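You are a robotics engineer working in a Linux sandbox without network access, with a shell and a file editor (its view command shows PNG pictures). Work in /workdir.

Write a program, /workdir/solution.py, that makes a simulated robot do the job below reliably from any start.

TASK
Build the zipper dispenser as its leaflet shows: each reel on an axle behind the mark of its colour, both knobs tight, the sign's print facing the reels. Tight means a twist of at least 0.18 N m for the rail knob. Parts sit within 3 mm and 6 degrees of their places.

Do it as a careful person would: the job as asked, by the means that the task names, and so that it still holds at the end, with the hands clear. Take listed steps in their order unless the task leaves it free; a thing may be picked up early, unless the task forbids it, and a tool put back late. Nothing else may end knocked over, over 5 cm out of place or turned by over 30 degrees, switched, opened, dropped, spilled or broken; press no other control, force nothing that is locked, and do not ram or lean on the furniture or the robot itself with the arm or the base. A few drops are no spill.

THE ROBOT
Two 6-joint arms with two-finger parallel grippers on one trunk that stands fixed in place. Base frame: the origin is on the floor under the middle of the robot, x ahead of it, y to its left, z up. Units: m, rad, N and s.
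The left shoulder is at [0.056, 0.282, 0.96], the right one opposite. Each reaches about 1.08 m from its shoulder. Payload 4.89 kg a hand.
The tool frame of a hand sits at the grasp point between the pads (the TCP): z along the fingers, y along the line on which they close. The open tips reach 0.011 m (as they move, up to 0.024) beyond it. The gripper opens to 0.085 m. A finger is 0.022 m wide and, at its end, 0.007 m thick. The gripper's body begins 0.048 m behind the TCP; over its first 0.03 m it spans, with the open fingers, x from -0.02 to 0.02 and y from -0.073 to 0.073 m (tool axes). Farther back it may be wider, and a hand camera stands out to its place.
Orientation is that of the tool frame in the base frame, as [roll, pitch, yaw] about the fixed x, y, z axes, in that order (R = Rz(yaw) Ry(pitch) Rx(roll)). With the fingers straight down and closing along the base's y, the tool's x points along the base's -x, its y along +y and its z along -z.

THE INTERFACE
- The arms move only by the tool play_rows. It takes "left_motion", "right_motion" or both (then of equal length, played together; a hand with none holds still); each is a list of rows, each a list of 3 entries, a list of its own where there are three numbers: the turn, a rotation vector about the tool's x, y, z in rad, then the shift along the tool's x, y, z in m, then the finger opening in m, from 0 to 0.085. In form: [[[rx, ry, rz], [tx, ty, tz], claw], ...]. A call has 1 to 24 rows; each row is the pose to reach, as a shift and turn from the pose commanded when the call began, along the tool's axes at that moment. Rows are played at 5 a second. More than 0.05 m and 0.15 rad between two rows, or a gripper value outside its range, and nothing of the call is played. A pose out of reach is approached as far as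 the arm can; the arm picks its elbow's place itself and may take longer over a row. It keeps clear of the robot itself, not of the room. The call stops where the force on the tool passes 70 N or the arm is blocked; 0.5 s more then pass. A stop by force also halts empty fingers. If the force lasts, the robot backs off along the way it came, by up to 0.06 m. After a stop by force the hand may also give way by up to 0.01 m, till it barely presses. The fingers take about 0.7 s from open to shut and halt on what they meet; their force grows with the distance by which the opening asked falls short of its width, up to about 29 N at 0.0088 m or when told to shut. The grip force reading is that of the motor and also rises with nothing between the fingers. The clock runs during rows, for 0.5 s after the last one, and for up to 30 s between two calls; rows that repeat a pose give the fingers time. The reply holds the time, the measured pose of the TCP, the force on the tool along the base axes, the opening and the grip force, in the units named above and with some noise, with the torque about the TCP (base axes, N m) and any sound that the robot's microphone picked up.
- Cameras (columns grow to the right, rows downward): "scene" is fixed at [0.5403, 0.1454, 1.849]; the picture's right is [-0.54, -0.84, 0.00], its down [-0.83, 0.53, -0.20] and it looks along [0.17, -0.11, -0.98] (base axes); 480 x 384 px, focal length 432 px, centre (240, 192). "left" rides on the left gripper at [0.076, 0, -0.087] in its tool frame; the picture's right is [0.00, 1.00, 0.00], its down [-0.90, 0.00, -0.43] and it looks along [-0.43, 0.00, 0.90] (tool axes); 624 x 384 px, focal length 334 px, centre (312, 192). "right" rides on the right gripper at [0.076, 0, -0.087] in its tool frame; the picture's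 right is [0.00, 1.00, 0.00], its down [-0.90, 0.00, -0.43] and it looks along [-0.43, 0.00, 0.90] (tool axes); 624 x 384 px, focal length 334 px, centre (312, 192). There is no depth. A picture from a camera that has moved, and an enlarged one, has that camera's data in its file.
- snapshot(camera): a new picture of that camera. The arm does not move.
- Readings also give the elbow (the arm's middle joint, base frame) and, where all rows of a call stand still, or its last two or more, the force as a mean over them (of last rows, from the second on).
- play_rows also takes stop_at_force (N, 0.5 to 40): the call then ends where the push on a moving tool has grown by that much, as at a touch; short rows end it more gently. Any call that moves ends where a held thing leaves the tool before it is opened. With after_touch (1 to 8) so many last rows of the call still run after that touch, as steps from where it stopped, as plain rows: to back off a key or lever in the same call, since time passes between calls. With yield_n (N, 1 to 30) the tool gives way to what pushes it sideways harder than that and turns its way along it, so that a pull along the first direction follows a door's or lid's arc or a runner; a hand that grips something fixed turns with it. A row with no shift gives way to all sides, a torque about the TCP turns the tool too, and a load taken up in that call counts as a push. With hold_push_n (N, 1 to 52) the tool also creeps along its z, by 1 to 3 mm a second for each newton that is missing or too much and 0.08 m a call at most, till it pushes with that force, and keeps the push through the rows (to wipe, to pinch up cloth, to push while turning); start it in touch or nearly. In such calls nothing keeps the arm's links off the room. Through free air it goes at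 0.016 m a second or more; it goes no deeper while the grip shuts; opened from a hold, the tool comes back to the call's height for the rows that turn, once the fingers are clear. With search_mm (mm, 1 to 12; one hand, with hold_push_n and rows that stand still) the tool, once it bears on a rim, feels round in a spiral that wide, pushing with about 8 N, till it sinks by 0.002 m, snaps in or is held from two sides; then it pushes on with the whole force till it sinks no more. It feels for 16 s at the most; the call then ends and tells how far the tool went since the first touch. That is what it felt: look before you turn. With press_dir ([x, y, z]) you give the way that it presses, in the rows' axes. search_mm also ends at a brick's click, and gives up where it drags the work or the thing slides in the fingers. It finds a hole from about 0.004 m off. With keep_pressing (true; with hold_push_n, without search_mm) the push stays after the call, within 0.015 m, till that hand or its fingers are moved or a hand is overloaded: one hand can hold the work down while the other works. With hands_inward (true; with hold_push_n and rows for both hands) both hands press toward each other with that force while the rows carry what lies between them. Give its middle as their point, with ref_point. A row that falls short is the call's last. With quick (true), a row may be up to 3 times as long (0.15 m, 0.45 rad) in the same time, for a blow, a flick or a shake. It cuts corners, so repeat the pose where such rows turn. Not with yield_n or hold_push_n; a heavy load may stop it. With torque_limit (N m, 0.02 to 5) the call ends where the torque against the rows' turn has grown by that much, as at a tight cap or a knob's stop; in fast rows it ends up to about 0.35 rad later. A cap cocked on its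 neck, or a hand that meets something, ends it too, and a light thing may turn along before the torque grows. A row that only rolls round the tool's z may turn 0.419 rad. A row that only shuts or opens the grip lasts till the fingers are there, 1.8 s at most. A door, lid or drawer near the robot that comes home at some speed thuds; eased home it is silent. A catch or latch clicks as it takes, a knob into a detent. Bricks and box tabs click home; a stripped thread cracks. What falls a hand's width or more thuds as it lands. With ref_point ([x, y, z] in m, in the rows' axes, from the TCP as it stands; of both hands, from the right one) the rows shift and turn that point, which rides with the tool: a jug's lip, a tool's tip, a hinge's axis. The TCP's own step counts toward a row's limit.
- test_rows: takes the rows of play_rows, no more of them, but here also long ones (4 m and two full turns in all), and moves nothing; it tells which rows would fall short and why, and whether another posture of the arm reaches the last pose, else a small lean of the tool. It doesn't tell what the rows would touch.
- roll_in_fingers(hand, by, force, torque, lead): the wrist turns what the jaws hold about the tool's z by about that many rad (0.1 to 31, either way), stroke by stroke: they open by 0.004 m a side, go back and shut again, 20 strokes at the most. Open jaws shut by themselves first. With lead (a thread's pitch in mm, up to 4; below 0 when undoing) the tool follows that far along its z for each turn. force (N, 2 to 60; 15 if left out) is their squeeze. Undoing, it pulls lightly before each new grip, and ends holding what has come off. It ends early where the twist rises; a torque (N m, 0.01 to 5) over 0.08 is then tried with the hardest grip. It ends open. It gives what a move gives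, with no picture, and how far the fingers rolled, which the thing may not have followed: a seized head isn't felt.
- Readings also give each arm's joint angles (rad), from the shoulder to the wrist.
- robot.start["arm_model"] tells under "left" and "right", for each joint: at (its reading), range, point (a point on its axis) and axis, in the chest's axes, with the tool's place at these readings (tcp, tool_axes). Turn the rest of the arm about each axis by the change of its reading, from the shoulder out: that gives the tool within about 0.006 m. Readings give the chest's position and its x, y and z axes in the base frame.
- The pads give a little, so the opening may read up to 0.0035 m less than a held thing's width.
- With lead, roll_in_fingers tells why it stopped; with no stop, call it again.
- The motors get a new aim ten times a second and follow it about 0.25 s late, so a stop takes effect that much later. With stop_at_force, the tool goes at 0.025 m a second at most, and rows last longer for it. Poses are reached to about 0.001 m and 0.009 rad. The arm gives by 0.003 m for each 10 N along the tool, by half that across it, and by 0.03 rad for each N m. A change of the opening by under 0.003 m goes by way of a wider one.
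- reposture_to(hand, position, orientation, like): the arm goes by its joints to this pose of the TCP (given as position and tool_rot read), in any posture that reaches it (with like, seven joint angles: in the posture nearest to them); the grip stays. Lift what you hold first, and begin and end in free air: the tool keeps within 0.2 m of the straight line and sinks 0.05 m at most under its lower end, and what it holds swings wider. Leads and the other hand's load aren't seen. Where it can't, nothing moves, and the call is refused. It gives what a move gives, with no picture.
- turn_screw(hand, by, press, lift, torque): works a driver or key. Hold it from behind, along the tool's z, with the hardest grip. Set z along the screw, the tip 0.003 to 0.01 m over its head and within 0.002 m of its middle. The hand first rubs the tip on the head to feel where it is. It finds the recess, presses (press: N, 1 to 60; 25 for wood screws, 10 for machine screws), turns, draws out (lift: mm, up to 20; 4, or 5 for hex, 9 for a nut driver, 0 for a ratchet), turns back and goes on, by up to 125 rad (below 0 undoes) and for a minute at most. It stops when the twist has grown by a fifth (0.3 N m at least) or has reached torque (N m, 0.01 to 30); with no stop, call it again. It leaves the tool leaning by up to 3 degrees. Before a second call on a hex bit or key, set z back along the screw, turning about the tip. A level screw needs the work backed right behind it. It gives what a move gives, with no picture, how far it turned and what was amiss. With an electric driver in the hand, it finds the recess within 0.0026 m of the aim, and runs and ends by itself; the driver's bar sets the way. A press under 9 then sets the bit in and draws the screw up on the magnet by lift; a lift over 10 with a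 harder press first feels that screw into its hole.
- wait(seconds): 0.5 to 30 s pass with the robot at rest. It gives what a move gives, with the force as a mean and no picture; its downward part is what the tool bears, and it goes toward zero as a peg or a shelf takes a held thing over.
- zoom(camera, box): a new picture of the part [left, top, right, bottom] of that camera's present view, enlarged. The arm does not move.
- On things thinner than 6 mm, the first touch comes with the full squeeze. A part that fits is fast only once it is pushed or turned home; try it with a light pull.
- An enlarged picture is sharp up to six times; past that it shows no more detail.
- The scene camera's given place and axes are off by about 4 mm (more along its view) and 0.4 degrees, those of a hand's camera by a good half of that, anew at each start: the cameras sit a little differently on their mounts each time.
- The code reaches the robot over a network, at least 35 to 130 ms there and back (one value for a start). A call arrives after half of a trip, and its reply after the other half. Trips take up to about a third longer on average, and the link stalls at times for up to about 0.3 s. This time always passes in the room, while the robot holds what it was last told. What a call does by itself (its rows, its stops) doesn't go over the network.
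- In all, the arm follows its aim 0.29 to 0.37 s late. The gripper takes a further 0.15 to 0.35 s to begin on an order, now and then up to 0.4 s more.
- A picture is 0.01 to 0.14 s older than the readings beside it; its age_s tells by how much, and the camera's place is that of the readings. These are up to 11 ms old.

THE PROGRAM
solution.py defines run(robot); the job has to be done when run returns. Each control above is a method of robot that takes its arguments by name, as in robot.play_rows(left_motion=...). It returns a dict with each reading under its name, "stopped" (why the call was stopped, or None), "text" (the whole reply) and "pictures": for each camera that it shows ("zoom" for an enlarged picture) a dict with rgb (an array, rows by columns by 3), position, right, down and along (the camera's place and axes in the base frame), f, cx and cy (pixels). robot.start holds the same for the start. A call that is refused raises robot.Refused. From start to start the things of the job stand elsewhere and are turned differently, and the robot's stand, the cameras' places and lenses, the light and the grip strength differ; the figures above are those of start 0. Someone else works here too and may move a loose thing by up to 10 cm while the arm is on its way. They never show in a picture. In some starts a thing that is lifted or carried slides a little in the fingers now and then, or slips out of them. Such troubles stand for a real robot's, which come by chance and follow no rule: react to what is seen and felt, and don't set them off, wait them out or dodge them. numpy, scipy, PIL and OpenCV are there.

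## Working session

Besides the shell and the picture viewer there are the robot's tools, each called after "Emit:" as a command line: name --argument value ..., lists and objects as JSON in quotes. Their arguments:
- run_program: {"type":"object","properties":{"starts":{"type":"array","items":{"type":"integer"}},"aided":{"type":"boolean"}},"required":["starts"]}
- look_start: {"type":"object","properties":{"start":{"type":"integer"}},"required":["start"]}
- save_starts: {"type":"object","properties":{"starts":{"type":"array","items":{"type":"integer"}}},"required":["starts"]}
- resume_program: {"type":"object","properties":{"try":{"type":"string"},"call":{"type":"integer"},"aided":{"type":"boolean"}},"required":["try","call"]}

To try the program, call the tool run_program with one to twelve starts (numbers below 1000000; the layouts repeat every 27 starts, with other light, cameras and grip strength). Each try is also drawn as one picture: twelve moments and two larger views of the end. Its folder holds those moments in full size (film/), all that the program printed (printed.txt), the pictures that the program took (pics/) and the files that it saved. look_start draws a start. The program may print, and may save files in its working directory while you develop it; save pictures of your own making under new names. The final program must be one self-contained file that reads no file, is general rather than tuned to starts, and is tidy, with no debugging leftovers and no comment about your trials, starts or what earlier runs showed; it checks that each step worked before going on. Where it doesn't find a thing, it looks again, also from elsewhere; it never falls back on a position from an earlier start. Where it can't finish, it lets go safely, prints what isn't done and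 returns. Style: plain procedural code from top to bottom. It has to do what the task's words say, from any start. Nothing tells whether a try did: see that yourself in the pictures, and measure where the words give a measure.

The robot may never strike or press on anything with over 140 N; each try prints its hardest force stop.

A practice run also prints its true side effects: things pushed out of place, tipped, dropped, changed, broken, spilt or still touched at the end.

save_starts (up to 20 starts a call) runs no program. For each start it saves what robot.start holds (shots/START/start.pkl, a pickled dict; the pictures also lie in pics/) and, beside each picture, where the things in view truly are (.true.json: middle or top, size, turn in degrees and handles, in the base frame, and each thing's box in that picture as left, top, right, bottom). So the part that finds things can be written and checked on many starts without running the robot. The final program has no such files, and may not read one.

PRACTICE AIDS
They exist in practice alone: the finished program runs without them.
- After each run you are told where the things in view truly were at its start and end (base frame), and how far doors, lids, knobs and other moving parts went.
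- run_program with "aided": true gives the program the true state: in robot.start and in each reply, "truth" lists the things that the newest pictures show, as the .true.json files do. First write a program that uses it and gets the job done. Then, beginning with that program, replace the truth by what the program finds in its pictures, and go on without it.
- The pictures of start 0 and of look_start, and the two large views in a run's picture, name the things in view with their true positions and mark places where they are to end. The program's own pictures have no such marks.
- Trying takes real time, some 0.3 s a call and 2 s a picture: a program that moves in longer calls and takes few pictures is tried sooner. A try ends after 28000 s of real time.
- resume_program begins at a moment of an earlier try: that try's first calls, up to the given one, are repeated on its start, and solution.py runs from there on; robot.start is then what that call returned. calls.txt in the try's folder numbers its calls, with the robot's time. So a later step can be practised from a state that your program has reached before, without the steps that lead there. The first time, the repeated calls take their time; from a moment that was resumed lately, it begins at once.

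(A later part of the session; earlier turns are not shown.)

```bash
cd /workdir && cat src/p1_shapes.py src/p2_vision.py
```

```text
"""Builds the zipper dispenser: uprights, rail, knobs, reels on axles, sign.

The hand cameras are calibrated on the dispenser's base and survey the bench
into a height map.  Parts are found in that map and located by fitting their
edges to close pictures.  Grasps and paths are planned against the map.
Poses are 4 x 4 matrices in the robot's base frame; units are m, rad and N.
"""
import collections
import functools
import itertools

import cv2
import numpy as np
from scipy import ndimage
from scipy.spatial.transform import Rotation

MM = 0.001
HANDS = ("left", "right")
EX, EY, EZ = np.eye(3)
STATE = {}


# ---------------------------------------------------------------- geometry

def pose(rot=np.eye(3), at=(0, 0, 0)):
    out = np.eye(4)
    out[:3, :3], out[:3, 3] = rot, at
    return out


def shift(by):
    return pose(at=by)


def turn(vector):
    return pose(Rotation.from_rotvec(vector).as_matrix())


def turn_vector(T):
    return Rotation.from_matrix(T[..., :3, :3]).as_rotvec()


def inv(T):
    return np.linalg.inv(T)


def unit(v):
    v = np.asarray(v, float)
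    return v / (np.linalg.norm(v, axis=-1, keepdims=True) + 1e-12)


def place(T, points):
    """Points (n x 3) as seen outside the frame or stack of frames T."""
    return np.asarray(points) @ np.swapaxes(T[..., :3, :3], -1, -2) + T[..., None, :3, 3]


def spot(T, point):
    return T[..., :3, :3] @ np.asarray(point, float) + T[..., :3, 3]


def frame(z, x, at=(0, 0, 0)):
    """The frame with this z axis whose x axis lies nearest to x."""
    z = unit(z)
    y = unit(np.cross(z, np.asarray(x, float) + [1e-6, 2e-6, 3e-6]))
    return pose(np.c_[np.cross(y, z), y, z], at)


def nudged(T, step, about):
    """T shifted by step[:3] and turned by step[3:] about a point."""
    return shift(about + step[:3]) @ turn(step[3:]) @ shift(-about) @ T


def distance(A, B):
    return np.linalg.norm(A[..., :3, 3] - B[..., :3, 3], axis=-1)


def angle(A, B):
    trace = (A[..., :3, :3] * B[..., :3, :3]).sum((-1, -2))
    return np.arccos(np.clip((trace - 1) / 2, -1, 1))


# ------------------------------------------------------------------ solids
# A solid is (pose, half sizes, is it a cylinder round its z).

def box(x, y, z):
    """A box from three ranges in mm."""
    span = np.sort(np.array([x, y, z], float), axis=1) * MM
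    return shift(span.mean(1)), (span[:, 1] - span[:, 0]) / 2, False


def cylinder(radius, z, x=0, y=0):
    middle = np.array([x, y, (z[0] + z[1]) / 2]) * MM
    return shift(middle), np.array([radius, radius, abs(z[1] - z[0]) / 2]) * MM, True


def link(a, b, half_width, radius):
    """A gripper link between two joints given as (y, z) in mm."""
    a, b = np.array([0, *a]) * MM, np.array([0, *b]) * MM
    half = [half_width * MM, radius * MM, np.linalg.norm(b - a) / 2 + 0.8 * radius * MM]
    return frame(b - a, EX, (a + b) / 2), np.array(half), False


def moved(T, solids):
    return [(T @ at, half, is_round) for at, half, is_round in solids]


def first_hit(solids, starts, ends, grow=0.0):
    """How far along each line (0 to 1) it first meets a solid; inf if never."""
    if not len(solids) or not len(starts):
        return np.full(len(starts), np.inf)
    at, half, is_round = map(np.array, zip(*solids))
    ends = np.broadcast_to(ends, starts.shape)
    start, end = starts.mean(0), ends.mean(0)
    spread = np.sqrt(max(((starts - start) ** 2).sum(1).max(), ((ends - end) ** 2).sum(1).max()))
    aside = np.linalg.norm(np.cross(at[:, :3, 3] - start, unit(end - start)), axis=1)
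    near = aside < np.linalg.norm(half + grow, axis=1) + spread
    axes, half = at[near, :3, :3].transpose(2, 0, 1), (half[near].T + grow)[..., None]
    p = axes @ starts.T - (axes * at[near, :3, 3]).sum(-1, keepdims=True)
    d = axes @ (ends - starts).T + 1e-12
    middle, span = -p / d, half / np.abs(d)
    a, b = d[0] ** 2 + d[1] ** 2, p[0] * d[0] + p[1] * d[1]
    root = b * b - a * (p[0] ** 2 + p[1] ** 2 - half[0] ** 2)
    wall = is_round[near]
    middle[:2, wall], span[:2, wall] = (-b / a)[wall], (np.sqrt(np.maximum(root, 0)) / a)[wall]
    enter, leave = np.maximum((middle - span).max(0), 0), np.minimum((middle + span).min(0), 1)
    return np.where(enter < leave, enter, np.inf).min(0, initial=np.inf)


def gap_to(solids, points):
    """The distance of points from the nearest solid, below 0 inside."""
    gap = np.full(points.shape[:-1], np.inf)
    for at, half, is_round in solids:
        p = np.abs((points - at[:3, 3]) @ at[:3, :3])
        if is_round:
            p = np.stack([np.hypot(p[..., 0], p[..., 1]) - half[0], p[..., 2] - half[2]], -1)
        else:
            p = p - half
        gap = np.minimum(gap, np.linalg.norm(np.maximum(p, 0), axis=-1) + np.minimum(p.max(-1), 0))
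    return gap


def skin(solids, spacing):
    """Points spread over the surfaces of solids."""
    found = []
    for at, half, is_round in solids:
        axes = [np.linspace(-1, 1, int(np.ceil(2 * h / spacing)) + 1) for h in half]
        p = np.stack(np.meshgrid(*axes), -1).reshape(-1, 3)
        p = p[np.abs(p).max(1) > 0.999]
        if is_round:
            p[:, :2] = unit(p[:, :2]) * np.abs(p[:, :2]).max(1, keepdims=True)
        found.append(place(at, p * half))
    return np.vstack(found)


# ------------------------------------------------------------------- parts
# An edge sample is a row: point, direction, the two face normals, rounding.

def edge(a, b, normal1, normal2, rounding=0.0, spacing=3.0):
    """Samples along a straight edge (mm), mirrored in x and y."""
    a, b = np.array(a, float), np.array(b, float)
    count = max(1, round(np.linalg.norm(b - a) / spacing))
    rows = []
    for t in (np.arange(count) + 0.5) / count:
        point = a + t * (b - a) - rounding * (normal1 + normal2)
        for sx, sy in itertools.product((1, -1), repeat=2):
            flip = np.array([sx, sy, 1])
            rows.append(np.r_[point * flip * MM, unit(b - a) * flip,
                              normal1 * flip, normal2 * flip, rounding * MM])
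    return np.array(rows)


def offset(edges, by):
    return edges + np.r_[np.array(by) * MM, np.zeros(10)]


def outline(half_x, half_y, spacing):
    """A rectangle drawn on a face that looks up."""
    return np.vstack([edge((half_x, 0, 0), (half_x, half_y - 1, 0), EZ, EZ, 0, spacing),
                      edge((0, half_y, 0), (half_x - 1, half_y, 0), EZ, EZ, 0, spacing)])


def circle(radius, z, facing, count, rounding=None):
    """A circle drawn on an end face or, with a rounding, that face's rim."""
    rows = []
    for a in np.arange(count) * 2 * np.pi / count:
        out, face = np.array([np.cos(a), np.sin(a), 0]), facing * EZ
        side, r = (face, 0) if rounding is None else (out, rounding)
        point = radius * out + z * EZ - r * (side + face)
        rows.append(np.r_[point * MM, np.cross(EZ, out), side, face, r * MM])
    return np.array(rows)


def flanks(radius, z, count):
    """The two lines that bound a cylinder, wherever it is seen from."""
    return np.array([np.r_[0, 0, h * MM, side * EZ, np.zeros(6), radius * MM]
                     for h in np.linspace(*z, count) for side in (1, -1)])


def block(x, y, z, rounding, spacing):
    """The twelve edges of a box that is centred in x and y."""
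    rows = [edge((x, y, z[0] + 1), (x, y, z[1] - 1), EX, EY, rounding, spacing)]
    for h, face in zip(z, (-EZ, EZ)):
        rows.append(edge((0, y, h), (x - 1, y, h), EY, face, rounding, spacing))
        rows.append(edge((x, 0, h), (x, y - 1, h), EX, face, rounding, spacing))
    return np.vstack(rows)


# Places on the base (mm): x toward the sign, y to the left, z = 0 on its top.
MORTISES = [(11, y, 0) for y in (112, 56, 0, -56, -112)]
MARKS = [(-42, y, 0) for y in (84, 28, -28, -84)]
STUDS = [(-65, 128, 0), (-65, -128, 0)]
RAIL_MIDDLE, SIGN_SLOT = (-65, 0, 0), (67, 0, 0)
BASE_HEIGHT, STUD_HEIGHT, RAIL_HEIGHT, AXLE_HEIGHT, SLOT_DEPTH = 22, 24, 14, 50, 14
AXLE_LENGTH, KNOB_TORQUE = 49 * MM, 0.28

HALF_TURNS = [np.eye(4), turn(np.pi * EZ)]
END_FOR_END = [np.eye(4), turn(np.pi * EX)]
MODELS = {
    "base": {
        "solids": [box((-81, 81), (-145, 145), (-BASE_HEIGHT, 0))]
        + [cylinder(3, (0, STUD_HEIGHT), x, y) for x, y, _ in STUDS],
        "edges": np.vstack([outline(80.9, 144.9, 9), offset(outline(2.9, 80.5, 9), SIGN_SLOT)]
                           + [offset(outline(18.4, 7.4, 3.5), at) for at in MORTISES]
                           + [offset(outline(8.1, 15.1, 3.5), at) for at in MARKS]
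                           + [offset(outline(5.65, 12.65, 5), at) for at in MARKS]),
        "same": [np.eye(4)], "round": False},
    "upright": {
        "solids": [box((-25, 25), (-12, 12), (0, 44)), box((-18, 18), (-7, 7), (-16, 2)),
                   box((6.5, 25), (-12, 12), (42, 66)), box((-25, -6.5), (-12, 12), (42, 66)),
                   box((-8, 8), (-1.5, 1.5), (42, 66))],
        "edges": np.vstack([edge(*line, 0.8) for line in (
            ((25, 12, 1), (25, 12, 65), EX, EY), ((7.5, 12, 66), (24, 12, 66), EY, EZ),
            ((25, 0, 66), (25, 11, 66), EX, EZ), ((0, 12, 0), (24, 12, 0), EY, -EZ),
            ((25, 0, 0), (25, 11, 0), EX, -EZ), ((6.5, 12, 45), (6.5, 12, 65), -EX, EY),
            ((0, 12, 44), (5.5, 12, 44), EY, EZ), ((6.5, 2.5, 66), (6.5, 11, 66), -EX, EZ),
            ((0, 1.5, 66), (5.5, 1.5, 66), EY, EZ), ((18, 7, -15), (18, 7, -1), EX, EY),
            ((0, 7, -16), (17, 7, -16), EY, -EZ), ((18, 0, -16), (18, 6, -16), EX, -EZ))]),
        "same": HALF_TURNS, "round": False},
    "rail": {
        "solids": [box((-8, 8), (-118, 118), (6, 14)), box((-8, 8), (116, 140), (0, 14)),
                   box((-8, 8), (-140, -116), (0, 14))],
        "edges": np.vstack([edge((8, 0, 14), (8, 115, 14), EX, EZ, 0.5, 4),
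                            edge((8, 0, 6), (8, 115, 6), EX, -EZ, 0.5, 6)]
                           + [offset(part, (0, y, 0)) for y in (128, -128) for part in (
                               block(8, 12, (0, 14), 0.5, 3.5),
                               circle(4, 14, 1, 16), circle(4, 0, -1, 16))]),
        "same": HALF_TURNS, "round": False},
    "knob": {
        "solids": [cylinder(9.5, (0, 20)), cylinder(12.2, (0, 17))],
        "edges": np.vstack([circle(12.7, 20, 1, 48, 3.5), circle(12, 0, -1, 48, 0.1),
                            circle(3.3, 0, -1, 24), flanks(12.7, (4, 16), 8)]),
        "same": [np.eye(4)], "round": True},
    "axle": {
        "solids": [cylinder(5.6, (-24, 24))],
        "edges": np.vstack([circle(6, 24.5, 1, 20, 2), circle(6, -24.5, -1, 20, 2),
                            flanks(6, (-21, 21), 20)]),
        "same": END_FOR_END, "round": True},
    "reel": {
        "solids": [cylinder(42, (-13, 13))],
        "edges": np.vstack([ring for side in (1, -1) for ring in (
            circle(42, 13 * side, side, 72, 0.3), circle(24, 13 * side, side, 48),
            circle(12, 13 * side, side, 24))]),
        "same": END_FOR_END, "round": True},
    "sign": {
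        "solids": [box((-2.5, 2.5), (-80, 80), (0, 150))],
        "edges": np.array([row for row in block(2.5, 80, (0, 150), 0.2, 4)
                           if row[2] > 1 * MM or abs(row[1]) > 62 * MM]),
        "same": [np.eye(4)], "round": False},
}


def solids_of(part):
    return moved(part["pose"], MODELS[part["kind"]]["solids"])


def middle_of(part):
    return spot(part["pose"], MODELS[part["kind"]]["solids"][0][0][:3, 3])


def on_base(at, up=0):
    """The pose of a place on the base that is given in mm."""
    return STATE["base"]["pose"] @ shift((np.array(at) + up * EZ) * MM)


# ------------------------------------------------------------ hand and arm

CAMERA = pose(np.c_[EY, [-0.9033, 0, -0.4291], [-0.4291, 0, 0.9033]], (0.076, 0, -0.087))
UPPER_ARM, FOREARM, SIDE_STEP, WRIST, HAND = 0.425, 0.392, 0.134, 0.1, 0.242
SHOULDER = np.array([0.06, -0.42, 0.96])
JOINT_RANGE = np.array([[-1.5, 1.5], [-1.5, 1.8], [0.3, 2.7],
                        [-1.0, 4.6], [0.35, 2.8], [-2.97, 2.97]])
MIRROR = {"right": np.eye(4), "left": np.diag([1.0, -1, 1, 1])}
WIDEST = 0.085


def tip_reach(opening):
    """How far the finger tips reach beyond the TCP."""
    return np.sqrt(0.0571 ** 2 - (0.0376 - (WIDEST - opening) / 2) ** 2) - 0.032


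def finger_solids(opening):
    w, t = opening / 2 / MM, tip_reach(opening) / MM
    corner = [np.interp(w, (0, 13, 25, 43), v) for v in ((55, 59, 63, 63), (-62, -68, -74, -85))]
    solids = []
    for s in (1, -1):
        inner, outer = (s * (w + 7.5), t - 44), (s * (w + 26), t - 50)
        middle = (s * (0.6 * (w + 7.5) + 5.2), 0.6 * (t - 44) - 31)
        solids += [box((-11, 11), (s * w, s * (w + 7)), (t - 38, t)),
                   box((-8, 8), (s * (w + 6), s * (w + 13)), (t - 40, t - 6)),
                   link(inner, outer, 14, 6.5), link(outer, (s * corner[0], corner[1]), 14, 6.5),
                   link(inner, middle, 14, 6), link(middle, (s * 13, -77), 19.5, 6)]
    return solids


def hand_solids(opening):
    housing = (CAMERA @ shift((0, 0, -0.013)), np.full(3, 0.014), False)
    return finger_solids(opening) + [
        box((-15, 15), (-26, 26), (-70, -47)), box((-15, 15), (-43, 43), (-102, -64)),
        cylinder(39, (-200, -99)), box((-56, -30), (-17, 17), (-120, -80)),
        box((36, 72), (-8, 8), (-126, -100)), housing]


def arm_joints(hand, T):
    """Joint angles (elbow up) for tool poses, and whether the arm has them."""
    T = MIRROR[hand] @ T @ MIRROR[hand]
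    x, z = T[..., :3, 0], T[..., :3, 2]
    p = T[..., :3, 3] - HAND * z - SHOULDER
    swing = np.arctan2(p[..., 1], p[..., 0]) - np.arcsin(
        np.clip(SIDE_STEP / np.hypot(p[..., 0], p[..., 1]), -1, 1))
    out = np.stack([np.cos(swing), np.sin(swing), 0 * swing], -1)
    across = np.cross(EZ, out)
    axis = unit(np.cross(z, across))
    wrist = p - WRIST * axis
    r, h = (wrist * out).sum(-1), wrist[..., 2]
    elbow = np.arccos(np.clip(
        (r * r + h * h - UPPER_ARM ** 2 - FOREARM ** 2) / (2 * UPPER_ARM * FOREARM), -1, 1))
    lean = np.arctan2(r, h) - np.arctan2(FOREARM * np.sin(elbow), UPPER_ARM + FOREARM * np.cos(elbow))
    q = np.stack([swing, lean, elbow,
                  lean + elbow + np.arctan2(axis[..., 2], (axis * out).sum(-1)),
                  np.arccos(np.clip((z * across).sum(-1), -1, 1)),
                  np.arctan2((np.cross(x, axis) * z).sum(-1), -(axis * x).sum(-1))], -1)
    return q, np.all((q > JOINT_RANGE[:, 0]) & (q < JOINT_RANGE[:, 1]), -1)


def arm_shape(hand, q):
    """Tool poses for joint angles, and points along the arm's middle line."""
    swing, lean, elbow, bend, tilt, roll = (q[..., i, None] for i in range(6))
    out = np.cos(swing) * EX + np.sin(swing) * EY
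    across = np.cross(EZ, out)
    at_elbow = SHOULDER + UPPER_ARM * (np.sin(lean) * out + np.cos(lean) * EZ)
    at_wrist = at_elbow + FOREARM * (np.sin(lean + elbow) * out + np.cos(lean + elbow) * EZ)
    axis = np.cos(bend - lean - elbow) * out + np.sin(bend - lean - elbow) * EZ
    z = np.sin(tilt) * np.cross(across, axis) + np.cos(tilt) * across
< truncated lines 354-641 >
...02) * np.sign(np.sin(grid[..., 0] * 700) * np.sin(grid[..., 1] * 700))
        for yaw in np.arange(-45, 46, 3):
            turned = ndimage.rotate(drawing, yaw, reshape=False, order=1)
            _, score, _, at = cv2.minMaxLoc(cv2.matchTemplate(plan, turned, cv2.TM_CCOEFF_NORMED))
            if score > best[0]:
                middle = origin + (np.array(at[::-1]) + (size - 1) / 2) * cell
                best = score, shift([*middle, z]) @ turn(np.radians(yaw) * EZ)
    return best


# -------------------------------------------------------------- height map

CELL = 0.002
MAP_CORNER = np.array([-0.34, -0.72, -0.06])
MAP_CELLS = (350, 720, 130)


def clear_mask(view):
    """The pixels that the camera's own fingers leave free."""
    mask = np.ones(view["rgb"].shape[:2], np.uint8)
    if view["opening"] is not None:
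        tool = view["pose"] @ inv(CAMERA)
        for solid in moved(tool, finger_solids(view["opening"])):
            corners = project(view, skin([solid], 1.0)).astype(np.int32)
            cv2.fillConvexPoly(mask, cv2.convexHull(corners), 0)
    return cv2.erode(mask, np.ones((21, 21), np.uint8))


def stereo_depths(a, b):
    """A view straight down from a with the depths that it shares with b (0: none)."""
    eye, f, size = a["pose"][:3, 3], 334.0, (960, 700)
    baseline = distance(a["pose"], b["pose"])
    x = (b["pose"][:3, 3] - eye) / baseline
    y = unit(np.cross(-EZ, x))
    down = {"pose": pose(np.c_[x, y, np.cross(x, y)], eye),
            "K": np.array([[f, 0, size[0] / 2 + 70], [0, f, size[1] / 2], [0, 0, 1]])}
    least = f * baseline / (eye[2] + 0.1)
    images, masks = [], []
    for view, slide in ((a, 0), (b, least)):
        K = down["K"] + slide * np.outer(EX, EZ)
        warp = K @ down["pose"][:3, :3].T @ view["pose"][:3, :3] @ inv(view["K"])
        images.append(cv2.warpPerspective(view["rgb"], warp, size, flags=cv2.INTER_CUBIC,
                                          borderMode=cv2.BORDER_REPLICATE))
        masks.append(cv2.warpPerspective(clear_mask(view), warp, size, flags=cv2.INTER_NEAREST))
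    matcher = cv2.StereoSGBM_create(0, 176, 5, P1=300, P2=2000, disp12MaxDiff=1, preFilterCap=15,
                                    uniquenessRatio=10, speckleWindowSize=60, speckleRange=1,
                                    mode=cv2.STEREO_SGBM_MODE_SGBM_3WAY)
    disparity = matcher.compute(*images) / np.float32(16)
    row, column = np.indices(disparity.shape)
    shared = masks[0] & masks[1][row, np.clip(column - disparity, 0, size[0] - 1).astype(int)]
    depths = f * baseline / (disparity + least)
    valid = (disparity > 0) & (shared > 0)
    left, top, width, height = cv2.boundingRect(valid.astype(np.uint8))
    depths = np.where(valid, depths, 0)[top:top + height, left:left + width]
    down["depths"] = np.pad(depths, 1).astype(np.float16)
    down["K"][:2, 2] -= left - 1, top - 1
    return down


def cell_points(heights):
    """The middles of the map's cells, at these heights."""
    xy = (np.moveaxis(np.indices(heights.shape), 0, -1) + 0.5) * CELL + STATE["corner"][:2]
    return np.dstack([xy, heights])


def cells_of(points):
    index = np.floor((points[..., :2] - STATE["corner"][:2]) / CELL).astype(int)
    return np.clip(index[..., 0], 0, MAP_CELLS[0] - 1), np.clip(index[..., 1], 0, MAP_CELLS[1] - 1)


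def surface_points(pairs):
    """The places where the pairs' depths gather."""
    votes = np.zeros(MAP_CELLS, np.uint8)
    for pair in pairs:
        row, column = np.nonzero(pair["depths"])
        rays = np.c_[column, row, np.ones(len(row))] @ inv(pair["K"]).T
        points = place(pair["pose"], rays * pair["depths"][row, column, None])
        index = np.floor((points - STATE["corner"]) / CELL).astype(int)
        votes[tuple(index[np.all((index >= 0) & (index < MAP_CELLS), 1)].T)] += 1
    found = []
    for i in range(1, MAP_CELLS[0] - 1):
        sheet = ndimage.correlate(votes[i - 1:i + 2].sum(0, np.float32), [[1, 2, 1]] * 3)
        j, k = np.nonzero(((sheet >= 10) & (sheet >= ndimage.maximum_filter1d(sheet, 5, 1)))[:, 1:-1])
        below, at, above = (sheet[j, k + n] for n in range(3))
        level = k + 1 + 0.5 * (below - above) / np.minimum(below - 2 * at + above, -1)
        found.append(np.c_[np.full(len(j), i), j, level])
    return STATE["corner"] + (np.vstack(found) + 0.5) * CELL


def stereo_heights(views):
    """The height of the top surface in each cell; NaN where none was seen."""
    pairs = [stereo_depths(a, b) for a, b in itertools.combinations(views, 2)
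             if a["camera"] == b["camera"] and 0.06 < distance(a["pose"], b["pose"]) < 0.13]
    points = surface_points(pairs)
    # A surface counts where more pairs see it than see through it.
    seen, through = np.zeros((2, len(points)))
    for pair in pairs:
        last = np.array(pair["depths"].shape[::-1]) - 1
        column, row = np.clip(project(pair, points) + 0.5, 0, last).astype(int).T
        beyond = pair["depths"][row, column] - (points - pair["pose"][:3, 3]) @ pair["pose"][:3, 2]
        seen += np.abs(beyond) < 4 * MM
        through += beyond > 8 * MM
    points = points[(seen >= 2) & (seen > 0.7 * through)]
    heights = np.zeros(MAP_CELLS[:2], np.float32)
    np.maximum.at(heights, cells_of(points), points[:, 2])
    return np.where(ndimage.binary_opening(heights > 0, np.ones((2, 2))), heights, np.nan)


def map_colours(views, heights):
    """The colour of each cell, from the three views that stand most nearly over it."""
    points = cell_points(heights)
    away, colours = np.full((3,) + heights.shape, 9.0), np.zeros((3,) + points.shape, np.float32)
    for view in views:
        pixels = project(view, points)
        aside = np.linalg.norm(points[..., :2] - view["pose"][:2, 3], axis=-1)
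        better = in_picture(view, pixels) & (sample(clear_mask(view), pixels) > 0) & (aside < away.max(0))
        slot = (away[:, better].argmax(0), *np.nonzero(better))
        away[slot] = aside[better]
        colours[slot] = sample(view["rgb"], pixels)[better] / STATE["white"][view["camera"]]
    return np.median(colours, 0)


def disc(radius):
    cells = int(round(radius / CELL))
    return cv2.getStructuringElement(cv2.MORPH_ELLIPSE, (2 * cells + 1, 2 * cells + 1))


def filled(heights):
    """Heights with each gap taken from the nearest seen cell, and how far that is."""
    away, nearest = ndimage.distance_transform_edt(np.isnan(heights), return_indices=True)
    return heights[tuple(nearest)], away * CELL


def is_green(colours):
    r, g, b = np.moveaxis(colours, -1, 0)
    return (g > 1.1 * r) & (g > 1.08 * b) & (g > 0.18)


def hull_of(mask):
    hull = np.zeros(mask.shape, np.uint8)
    cv2.fillConvexPoly(hull, cv2.convexHull(cv2.findNonZero(mask.astype(np.uint8))), 1)
    return hull > 0


def make_map(views):
    """Heights and colours of the bench, with the tray and bench made flat."""
    seen = stereo_heights(views)
    base = STATE["base"]["pose"][:3, 3]
    tray = base[2] - BASE_HEIGHT * MM
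    bench = np.median(seen[seen < tray - 3 * MM])
    heights, away = filled(seen)
    heights = cv2.medianBlur(heights, 3)
    x, y, _ = np.moveaxis(cell_points(heights), -1, 0)
    top = ndimage.binary_opening(np.abs(seen - bench) < 4 * MM, disc(0.012))
    behind = x > base[0] + 0.1
    past_edge = ~hull_of(top) & ~behind & (away > 0)
    felt = is_green(map_colours(views, np.full_like(heights, tray)))
    heights = np.where(felt & (heights < tray + 0.03), np.minimum(heights, tray), heights)
    heights = np.where(past_edge, bench, np.maximum(heights, bench)).astype(np.float32)
    # What stands unseen at the back may be tall, and a wall may rise where the bench ends.
    unseen = np.where(behind, np.minimum(2.2 * np.maximum(away - 5 * MM, 0), bench + 0.3 - heights), 0)
    unseen[y > y[top].max() - 8 * MM] = 2.0
    return {"heights": heights, "unseen": unseen.astype(np.float32), "known": away < 3 * MM,
            "clutter": np.where((away == 0) | past_edge, heights, np.nan), "fringe": np.zeros_like(felt),
            "colours": map_colours(views, heights), "bench": bench, "tray": tray, "views": views}


# ----------------------------------------------------------- finding parts

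def top_of(solids, xy):
    """The height of solids over points of the plane; -inf beside them."""
    high = np.c_[xy, np.full(len(xy), 2.0)]
    return 2.0 - 4.0 * first_hit(solids, high, high - 4.0 * EZ)


def resting_turns(kind, odd):
    """The usual or the odd ways a part may lie, before it is turned about the vertical."""
    tilts, rolls = {
        "upright": (range(0, 181, 12), (0, 90)), "reel": ((0, 90), (0,)), "axle": ((90,), (0,)),
        "knob": ((0, 90), (0,)), "rail": ((0,), (0,)), "sign": ((0,), (0,))}[kind]
    if odd:
        tilts, rolls = {
            "upright": (range(15, 166, 15), (18, 36, 54, 72, 108, 126, 144, 162)),
            "rail": ((90, 180), (90,)), "sign": ((-90, -70, -30, 30, 70, 90), (90,))}.get(kind, (range(15, 166, 15), (0,)))
    return [turn(np.radians(tilt) * EX) @ turn(np.radians(roll) * EZ)
            for tilt, roll in itertools.product(tilts, rolls) if tilt or not roll]


def could_be(kind, colours):
    """The cells whose colour suits this kind of part."""
    r, g, b = np.moveaxis(colours, -1, 0)
    most, least = colours.max(-1), colours.min(-1)
    if kind == "upright":
        return (r > 1.04 * g) & (r > 1.25 * b)
    if kind == "knob":
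        return (most < 0.42) & (most - least < 0.07)
    if kind in ("axle", "rail"):
        return (most > 0.38) & (most - least < 0.2 * most) & ~is_green(colours)
    return ~is_green(colours) | (kind == "sign")


def stencil(kind, T):
    """Cell offsets under a turned part with its heights there, and the same round it."""
    solids = moved(T, MODELS[kind]["solids"])
    corners = skin(solids, 1.0)
    size = (np.abs(corners[:, :2]).max(0) / CELL).astype(int) + 7
    offsets = np.moveaxis(np.indices(2 * size + 1), 0, -1) - size
    top = top_of(solids, offsets.reshape(-1, 2) * CELL).reshape(offsets.shape[:2])
    away, nearest = ndimage.distance_transform_edt(np.isinf(top), return_indices=True)
    top = top[tuple(nearest)]
    under = (away == 0) & (top > cv2.dilate(top, np.ones((3, 3))) - 6 * MM)
    picks = []
    for mask, heights in ((under, top), ((away > 2.4) & (away < 3.6), top)):
        keep = np.random.default_rng(0).permutation(mask.sum())[:90]
        picks += [offsets[mask][keep], heights[mask][keep]]
    return picks + [corners[:, 2].min()]


def stencil_scores(kind, T, seeds, suits):
    """How well the turned part explains the map at each seed cell, and its height there."""
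    heights, known = STATE["map"]["heights"], STATE["map"]["known"]
    under, top, around, rim, lowest = stencil(kind, T)
    row = (MAP_CELLS[1], 1)
    under, around = (((seeds @ row)[:, None] + cells @ row) % heights.size for cells in (under, around))
    heights, known, suits = heights.ravel(), known.ravel(), suits.ravel()
    rest = heights[under] - top.astype(np.float32)
    z = np.sort(rest, 1)[:, len(top) // 2]
    tolerance = 4 * MM if kind == "upright" else 6 * MM
    fits = np.where(known[under], np.exp(-((rest - z[:, None]) / tolerance) ** 2), 0.5) * suits[under]
    apart = np.maximum((heights[around] < z[:, None] + rim - 7 * MM) | ~suits[around], 0.8 * ~known[around])
    return fits.mean(1) * apart.mean(1) * (z + lowest > STATE["map"]["bench"] - 7 * MM), z


def nearest_views(views, point, count):
    views = sorted(views, key=lambda view: np.linalg.norm(view["pose"][:2, 3] - point[:2]))[:3 * count]
    return [view for view in views if in_picture(view, project(view, point), 25)
            and np.isinf(first_hit(view["blockers"], point[None], view["pose"][:3, 3], 3 * MM)[0])][:count]


def guesses_for(kind, count, taken, odd):
    """The poses of a part that best explain the map, several for each likely place."""
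    heights, suits = STATE["map"]["heights"], could_be(kind, STATE["map"]["colours"])
    points = cell_points(heights)
    suits &= gap_to(taken, points) > 3 * MM
    least = {"reel": 0.018, "sign": 0.06}.get(kind, 0.007)
    raised = suits & (heights > STATE["map"]["bench"] + least) & STATE["map"]["known"]
    raised = ndimage.binary_opening(raised, np.ones((2, 2)))
    raised &= np.indices(raised.shape).sum(0) % 2 == 0
    seeds = np.argwhere(raised)
    seeds = seeds[seeds[:, 0] % 2 == 0] if kind in ("upright", "reel") else seeds
    centre = shift(-MODELS[kind]["solids"][0][0][:3, 3])
    step = {"rail": 2, "sign": 3}.get(kind, 10)
    best = []
    for rest in resting_turns(kind, odd):
        symmetric = MODELS[kind]["round"] and abs(rest[2, 2]) > 0.99
        for yaw in np.radians(np.arange(0, 1 if symmetric else 360 if kind == "upright" else 180, step)):
            T = turn(yaw * EZ) @ rest @ centre
            score, z = stencil_scores(kind, T, seeds, suits)
            for n in np.argsort(-score)[:40]:
                if score[n] > 0.25:
                    best.append((score[n], shift([*points[tuple(seeds[n])][:2], z[n]]) @ T))
    guesses, middles = [], np.zeros((0, 3))
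    for score, T in sorted(best, key=lambda found: -found[0]):
        part = {"kind": kind, "pose": T, "likeness": score}
        near = [guesses[n] for n in np.nonzero(np.linalg.norm(middles - middle_of(part), axis=1) < 0.03)[0]]
        if len(near) < 8 and (not near or score > 0.6 * near[0]["likeness"]) and not any(
                np.all(np.less(offness(part, g["pose"]), (6 * MM, 0.3))) for g in near):
            guesses.append(part)
            middles = np.vstack([middles, middle_of(part)])
        if len(guesses) >= 12 * count:
            break
    return guesses


def offness(part, target):
    """By how far and by what angle a part is off a pose, its symmetry aside."""
    model = MODELS[part["kind"]]
    same = target @ np.array(model["same"])
    if model["round"]:
        angles = np.arccos(np.clip(same[:, :3, 2] @ part["pose"][:3, 2], -1, 1))
    else:
        angles = angle(same, part["pose"])
    return distance(target, part["pose"]), angles.min()


def search_parts(kind, count, others, odd):
    """Up to count parts of a kind in the map, apart from the known others."""
    taken = [solid for part in others for solid in solids_of(part)]
    fitted = []
    for guess in guesses_for(kind, count, taken, odd):
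        guess["views"] = nearest_views(STATE["map"]["views"], middle_of(guess), 8)
        if guess["views"]:
            fitted.append(fit(guess, guess["views"], 4 * MM, taken, (0.004,) * 3 + (0.1,) * 3))
    found = []
    for part in sorted(fitted, key=lambda p: -p["support"] - 0.3 * p["likeness"]):
        inside = place(part["pose"], 0.8 * skin(MODELS[kind]["solids"], 0.01))
        if len(found) < count and all((gap_to(solids_of(rival), inside) < 2 * MM).mean() < 0.08
                                      for rival in found + list(others)):
            found.append(improve(part, part["views"], taken, 0.6, 30) if part["likeness"] > 0.6 else part)
    return found
```

```bash
cd /workdir && sed -n 350,363p src/p1_shapes.py; sed -n 1,282p src/p2_vision.py
```

```text
    at_elbow = SHOULDER + UPPER_ARM * (np.sin(lean) * out + np.cos(lean) * EZ)
    at_wrist = at_elbow + FOREARM * (np.sin(lean + elbow) * out + np.cos(lean + elbow) * EZ)
    axis = np.cos(bend - lean - elbow) * out + np.sin(bend - lean - elbow) * EZ
    z = np.sin(tilt) * np.cross(across, axis) + np.cos(tilt) * across
    x = -np.cos(roll) * axis - np.sin(roll) * np.cross(z, axis)
    knee = at_wrist + SIDE_STEP * across
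    root = knee + WRIST * axis
    T = np.zeros(q.shape[:-1] + (4, 4))
    T[..., :3, :], T[..., 3, 3] = np.stack([x, np.cross(z, x), z, root + HAND * z], -1), 1
    points = [at_elbow + t * (at_wrist - at_elbow) for t in (0, 0.25, 0.5, 0.75, 1)]
    points += [at_elbow + SIDE_STEP * across, (at_wrist + knee) / 2, knee - 0.02 * axis,
               (knee + root) / 2, root - 0.02 * z, root + 0.04 * z]
    return MIRROR[hand] @ T @ MIRROR[hand], np.stack(points, -2) @ MIRROR[hand][:3, :3]


# ---------------------------------------------------------------- pictures

TONE_STEP = 1 / 104


def tones_of(rgb):
    """A smoothed picture on a logarithmic scale."""
    tones = cv2.GaussianBlur(np.log(rgb / np.float32(25) + 1), (0, 0), 0.7)
    return np.round(tones / TONE_STEP).astype(np.uint8)


def make_view(picture, camera, blockers=(), opening=None):
    """A picture with its camera's pose and the solids that block its sight."""
    axes = np.c_[picture["right"], picture["down"], picture["along"]]
    given = pose(Rotation.from_matrix(axes).as_matrix(), picture["position"])
    f, rgb = picture["f"], np.asarray(picture["rgb"])
    return {"camera": camera, "given": given, "pose": given @ STATE["mount"][camera], "rgb": rgb,
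            "K": np.array([[f, 0, picture["cx"] - 0.5], [0, f, picture["cy"] - 0.5], [0, 0, 1]]),
            "tones": tones_of(rgb), "blockers": list(blockers), "opening": opening, "slack": 0.6 * MM}


def project(view, points):
    p = (points - view["pose"][:3, 3]) @ view["pose"][:3, :3] @ view["K"].T
    return p[..., :2] / np.maximum(p[..., 2:], 1e-3)


def in_picture(view, pixels, border=3):
    size = np.array(view["rgb"].shape[1::-1])
    return np.all((pixels > border) & (pixels < size - 1 - border), -1)


def sample(image, pixels):
    flat = np.clip(pixels, -9, 9999).astype(np.float32).reshape(-1, pixels.shape[-2], 2)
    values = cv2.remap(image, flat, None, cv2.INTER_LINEAR, borderMode=cv2.BORDER_REPLICATE)
    return values.reshape(pixels.shape[:-1] + image.shape[2:])


def colour_at(views, points, others=()):
    """The median colour of points over the views that show them, white being 1."""
    found = [np.zeros((0, 3))]
    for view in views:
        pixels = project(view, points)
        free = np.isinf(first_hit(view["blockers"] + list(others), points, view["pose"][:3, 3]))
        colours = sample(view["rgb"], pixels) / STATE["white"][view["camera"]]
        found.append(colours[free & in_picture(view, pixels)])
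    found = np.vstack(found)
    return np.median(found, 0) if len(found) else np.full(3, np.nan)


def hue(colour):
    return np.nan_to_num((colour + 0.03) / (colour + 0.03).sum(), nan=1 / 3)


# ------------------------------------------------------------ edge fitting

def visible_edges(part, view, others):
    """The points and directions of a part's edges that a view should show."""
    T, edges, eye = part["pose"], MODELS[part["kind"]]["edges"], view["pose"][:3, 3]
    points, rounding = place(T, edges[:, :3]), edges[:, 12:]
    along, normal1, normal2 = (edges[:, i:i + 3] @ T[:3, :3].T for i in (3, 6, 9))
    sight, outward = unit(eye - points), normal1 + normal2
    front1, front2 = (normal1 * sight).sum(1) > 0.05, (normal2 * sight).sum(1) > 0.05
    grazing = unit(np.cross(along, sight))
    grazing[(grazing * outward).sum(1) < 0] *= -1
    points = points + rounding * np.where((front1 & front2)[:, None], unit(outward), grazing)
    seen = (front1 | front2 | ~outward.any(1)) & (np.abs((along * sight).sum(1)) < 0.97)
    seen &= in_picture(view, project(view, points), 5) & ~(front1 & front2 & (rounding[:, 0] > 1.2 * MM))
    points, along = points[seen], along[seen]
    seen = np.isinf(first_hit(solids_of(part), points, eye, -0.45 * MM))
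    seen &= np.isinf(first_hit(view["blockers"] + list(others), points, eye, 1.5 * MM))
    return points[seen], along[seen]


def match_edges(part, view, reach, others=()):
    """Looks across each edge for a step in tone, up to reach (m) from it.

    Gives the points, each one's miss (m), how the miss changes as the point
    moves, the size of a pixel there, and whether a step was found.
    """
    points, along = visible_edges(part, view, others)
    if not len(points):
        return points, np.zeros(0), points, np.zeros(0), np.zeros(0, bool)
    pixels = project(view, points)
    tangent = unit(project(view, points + along * MM) - pixels)
    normal = tangent[:, ::-1] * (1, -1)
    pixel = (points - view["pose"][:3, 3]) @ view["pose"][:3, 2] / view["K"][0, 0]
    span = max(2.0, reach / np.median(pixel))
    steps = np.arange(-np.ceil(span) - 1.5, np.ceil(span) + 1.6, 0.5)
    line = pixels[:, None] + normal[:, None] * steps[:, None]
    strips = sample(view["tones"], line + np.arange(-2, 3)[:, None, None, None] * tangent[:, None])
    strips = strips * np.float32(TONE_STEP)
    profile = strips.mean(0)
    slope = np.linalg.norm(profile[:, 2:] - profile[:, :-2], axis=-1)
    sideways = np.linalg.norm(strips[4] - strips[0], axis=-1)[:, 2:-2] / 4
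    before, here, after, steps = slope[:, :-2], slope[:, 1:-1], slope[:, 2:], steps[2:-2]
    peaks = (here >= before) & (here > after) & (here > 0.018) & (sideways < 0.6 * here)
    worth = peaks * np.sqrt(np.minimum(here, 0.3)) * np.exp(-(steps / span) ** 2)
    at = np.arange(len(points)), worth.argmax(1)
    bend = np.minimum(before[at] - 2 * here[at] + after[at], -1e-6)
    miss = (steps[at[1]] + np.clip(0.25 * (before[at] - after[at]) / bend, -0.5, 0.5)) * pixel
    rate = np.stack([((project(view, points + 1e-5 * e) - pixels) * normal).sum(1)
                     for e in np.eye(3)], 1) / 1e-5 * pixel[:, None]
    return points, miss, rate, pixel, worth[at] > 0


def edge_equations(part, view, reach, others, about):
    """Weighted rows that tie a small motion of the part to its edges' misses."""
    points, miss, rate, pixel, found = match_edges(part, view, reach, others)
    rows = np.c_[rate, np.cross(points - about, rate)]
    noise = np.hypot(0.5 * pixel, 0.2 * MM)
    return rows[found], miss[found], noise[found], np.maximum(reach / 2.5, noise[found] * 0.7)


def solve_edges(rows, miss, noise, tolerance, stiffness, pull):
    """The robust least-squares step, with a spring toward the first guess."""
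    step = np.zeros(rows.shape[1])
    for _ in range(4):
        weight = 0.3 / noise ** 2 / (1 + ((miss - rows @ step) / tolerance) ** 2) ** 2
        weighted = rows.T * weight
        step = np.linalg.solve(weighted @ rows + stiffness, weighted @ miss + stiffness @ pull)
    return step


def fit(part, views, reach=3 * MM, others=(), slack=(0.01,) * 3 + (0.2,) * 3, axes=np.eye(4), guess=None):
    """The part moved so that its edges lie on those in the views, beginning at a guessed pose.

    slack tells how far it may shift along and turn about the given axes.
    Each view's camera may shift too, by a slack of its own.  The result's
    support is the share of the shown edge samples that the views bear out.
    """
    first, slid = part, np.zeros((len(views), 3))
    part = dict(part, pose=part["pose"] if guess is None else guess)
    spin = np.kron(np.eye(2), axes[:3, :3])
    stiffness = np.diag(np.repeat([1, 1] + [view["slack"] for view in views], 3) ** -2.0)
    stiffness[:6, :6] = spin @ np.diag(1 / np.square(slack)) @ spin.T
    shifted = views
    for r in np.maximum(reach * np.array([1, 1, 0.7, 0.5, 0.35, 0.25, 0.1]), 0.6 * MM):
        about, equations = middle_of(part), []
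        for own, view in zip(np.eye(len(views)), shifted):
            rows, *rest = edge_equations(part, view, r, others, about)
            equations.append([np.c_[rows, np.kron(-own, rows[:, :3])]] + rest)
        pull = np.r_[middle_of(first) - about, turn_vector(first["pose"] @ inv(part["pose"])), -slid.ravel()]
        step = solve_edges(*map(np.concatenate, zip(*equations)), stiffness, pull)
        part["pose"], slid = nudged(part["pose"], step[:6], about), slid + step[6:].reshape(-1, 3)
        shifted = [dict(view, pose=shift(by) @ view["pose"]) for view, by in zip(views, slid)]
    matching = np.concatenate([matching_edges(part, view, others) for view in shifted])
    strain = np.mean([(by @ by) / view["slack"] ** 2 for view, by in zip(views, slid)])
    return dict(part, shown=len(matching), support=matching.sum() / (len(matching) + 10) - 0.02 * strain)


def matching_edges(part, view, others):
    """Which of a part's visible edge samples a view bears out."""
    _, miss, _, pixel, found = match_edges(part, view, 1.2 * MM, others)
    return found & (np.abs(miss) < np.hypot(0.7 * pixel, 0.35 * MM))


def improve(part, views, others, good, tries):
    """Betters a poor fit by swinging it about edges that match and sliding it along them."""
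    chance, corners = np.random.default_rng(0), skin(MODELS[part["kind"]]["solids"], 1.0)
    for count in range(tries):
        view = views[count % len(views)]
        lines = np.hstack(visible_edges(part, view, others))[matching_edges(part, view, others)]
        if part["support"] < good and len(lines):
            point, along = chance.choice(lines).reshape(2, 3)
            radius = np.linalg.norm(np.cross(place(part["pose"], corners) - point, along), axis=1).max()
            step = np.outer(chance.normal(size=2) * (0.005, 0.015 / radius), along).ravel()
            tried = fit(dict(part, pose=nudged(part["pose"], step, point)), views, 4 * MM, others)
            part = max(part, tried, key=lambda p: p["support"])
    return part


def refit(part, views, others, slack, axes=None, good=0.6):
    """The best fit near a part's pose, with wider guesses where the first is poor."""
    axes = shift(middle_of(part)) if axes is None else axes
    if part["kind"] == "knob":
        slack = np.minimum(slack, (1, 1, 1, 0.004, 0.004, 0.004))
    best = fit(part, views, 2.5 * MM, others, slack, axes)
    for step in np.random.default_rng(0).normal(size=(30, 2, 3)) * np.reshape(slack, (2, 3)):
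        if best["support"] < good:
            guess = nudged(part["pose"], (step @ axes[:3, :3].T).ravel(), axes[:3, 3])
            tried = fit(part, views, 2.5 * MM, others, slack, axes, guess)
            best = tried if tried["support"] > best["support"] + 0.03 else best
    return best


def edge_nearness(view, reach):
    """For twelve directions, how near each pixel lies to an edge that runs that way."""
    gx, gy = (cv2.Sobel(view["tones"], cv2.CV_32F, *order) for order in ((1, 0), (0, 1)))
    across = np.arctan2(2 * (gx * gy).sum(-1), (gx * gx - gy * gy).sum(-1)) / 2
    edges = cv2.Canny(view["tones"], 12, 24, L2gradient=True) > 0
    away = [ndimage.distance_transform_edt(~edges | (np.abs(np.cos(across - way)) > 0.25))
            for way in np.arange(12) * np.pi / 12]
    return np.exp(-(np.array(away, np.float32) / reach) ** 2)


def scan(part, views, others, poses, shifts):
    """For each of these poses of a part, the shift at which its edges best meet those in the views.

    Gives the shifted poses, the likeliest first.
    """
    total, count = np.zeros((len(poses), len(shifts))), np.full((len(poses), 1), 30)
    for view in views:
        nearness = edge_nearness(view, 1.5 * MM * view["K"][0, 0] / distance(view["pose"], part["pose"]))
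        for n, T in enumerate(poses):
            points, along = visible_edges(dict(part, pose=T), view, others)
            du, dv = (project(view, points + along * MM) - project(view, points)).T
            ways = np.round(np.arctan2(dv, du) * 12 / np.pi).astype(int) % 12
            pixels = project(view, points + shifts[:, None])
            inside = in_picture(view, pixels)
            u, v = np.moveaxis(np.round(pixels * inside[..., None]).astype(int), -1, 0)
            total[n] += (nearness[ways, v, u] * inside).sum(1)
            count[n] += len(points)
    return [shift(shifts[total[n].argmax()]) @ poses[n] for n in np.argsort(-(total / count).max(1))]


def on_anchor(view, anchor, others):
    """A view with its camera's pose set by what it shows of a part that stands still."""
    seen = refit(anchor, [dict(view, slack=0.1 * MM)], others, (0.0015,) * 3 + (0.004,) * 3, good=0.75)
    if seen["support"] < 0.45:
        return dict(view, correction=np.eye(4), support=seen["support"], slack=1 * MM)
    correction = anchor["pose"] @ inv(seen["pose"])
    return dict(view, pose=correction @ view["pose"], correction=correction, support=seen["support"],
                slack=0.2 * MM if seen["support"] > 0.63 else 0.6 * MM)


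def calibrate(views, reaches):
    """Fits the base's pose and both hand cameras' mounts to views of the base."""
    base = STATE["base"]
    stiffness = np.diag(1 / np.square([0.05] * 3 + [0.002, 0.002, 0.2] + ([0.002] * 3 + [0.003] * 3) * 2))
    for reach in reaches:
        about, equations = base["pose"][:3, 3], []
        for view in views:
            rows, *rest = edge_equations(base, view, reach, (), about)
            wide, R = np.c_[rows, np.zeros((len(rows), 12))], view["pose"][:3, :3]
            moment = rows[:, 3:] + np.cross(about - view["pose"][:3, 3], rows[:, :3])
            column = 6 + 6 * HANDS.index(view["camera"])
            wide[:, column:column + 6] = -np.c_[rows[:, :3] @ R, moment @ R]
            equations.append([wide] + rest)
        pull = np.r_[np.zeros(3), np.cross(base["pose"][:3, 2], EZ), np.concatenate(
            [-np.r_[STATE["mount"][h][:3, 3], turn_vector(STATE["mount"][h])] for h in HANDS])]
        rows, miss, noise, tolerance = map(np.concatenate, zip(*equations))
        step = solve_edges(rows, miss, 6 * noise, 1.5 * tolerance, stiffness, pull)
        base["pose"] = nudged(base["pose"], step[:6], about)
        for hand, own in zip(HANDS, step[6:].reshape(2, 6)):
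            STATE["mount"][hand] = STATE["mount"][hand] @ shift(own[:3]) @ turn(own[3:])
        for view in views:
            view["pose"] = view["given"] @ STATE["mount"][view["camera"]]
    border = np.array([np.add(m, (sx * 7, y, 0)) for m in MARKS for sx in (1, -1) for y in (-8, 0, 8)])
    for hand in HANDS:
        own = [view for view in views if view["camera"] == hand and view["K"][0, 0] > 400]
        STATE["white"][hand] = STATE["white"][hand] * colour_at(own, place(base["pose"], border * MM))
    return np.concatenate([matching_edges(base, view, ()) for view in views]).mean()


def search_base(views):
    """A rough pose of the base: where the views look most like a drawing of it."""
    cell, size, origin = 0.004, 85, np.array([0.3, -0.8])
    x, y = (np.indices((size * 4, size * 4)) - size * 2 + 0.5) * cell / 4 / MM
    drawing = np.where((np.abs(x) < 81) & (np.abs(y) < 145), 0.3, 0.4)
    for places, half_x, half_y, tone in ((MORTISES, 18, 7, 0.0), ([SIGN_SLOT], 3, 80, 0.0),
                                         (MARKS, 8, 15, 0.9), (MARKS, 5.5, 12.5, 0.5)):
        for px, py, _ in places:
            drawing[(np.abs(x - px) < half_x) & (np.abs(y - py) < half_y)] = tone
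    drawing = cv2.resize(drawing.astype(np.float32), (size, size), interpolation=cv2.INTER_AREA)
    drawing -= cv2.GaussianBlur(drawing, (0, 0), 4)
    grid = np.moveaxis(np.indices((250, 400)), 0, -1) * cell + origin
    best = (-1, None)
    for z in np.arange(0.70, 0.86, 0.01):
        points = np.dstack([grid, np.full(grid.shape[:2], z)])
        total, count = 0, 0
        for view in views:
            pixels = project(view, points)
            tones = sample(cv2.GaussianBlur(view["tones"].mean(2) * TONE_STEP, (0, 0), 0.8), pixels)
            shown = in_picture(view, pixels) & (sample(clear_mask(view), pixels) > 0)
            total, count = total + shown * (tones - cv2.GaussianBlur(tones, (0, 0), 4)), count + shown
        plan = (total / np.maximum(count, 1)).astype(np.float32)
        plan += np.float32(0.02) * np.sign(np.sin(grid[..., 0] * 700) * np.sin(grid[..., 1] * 700))
        for yaw in np.arange(-45, 46, 3):
            turned = ndimage.rotate(drawing, yaw, reshape=False, order=1)
            _, score, _, at = cv2.minMaxLoc(cv2.matchTemplate(plan, turned, cv2.TM_CCOEFF_NORMED))
            if score > best[0]:
```

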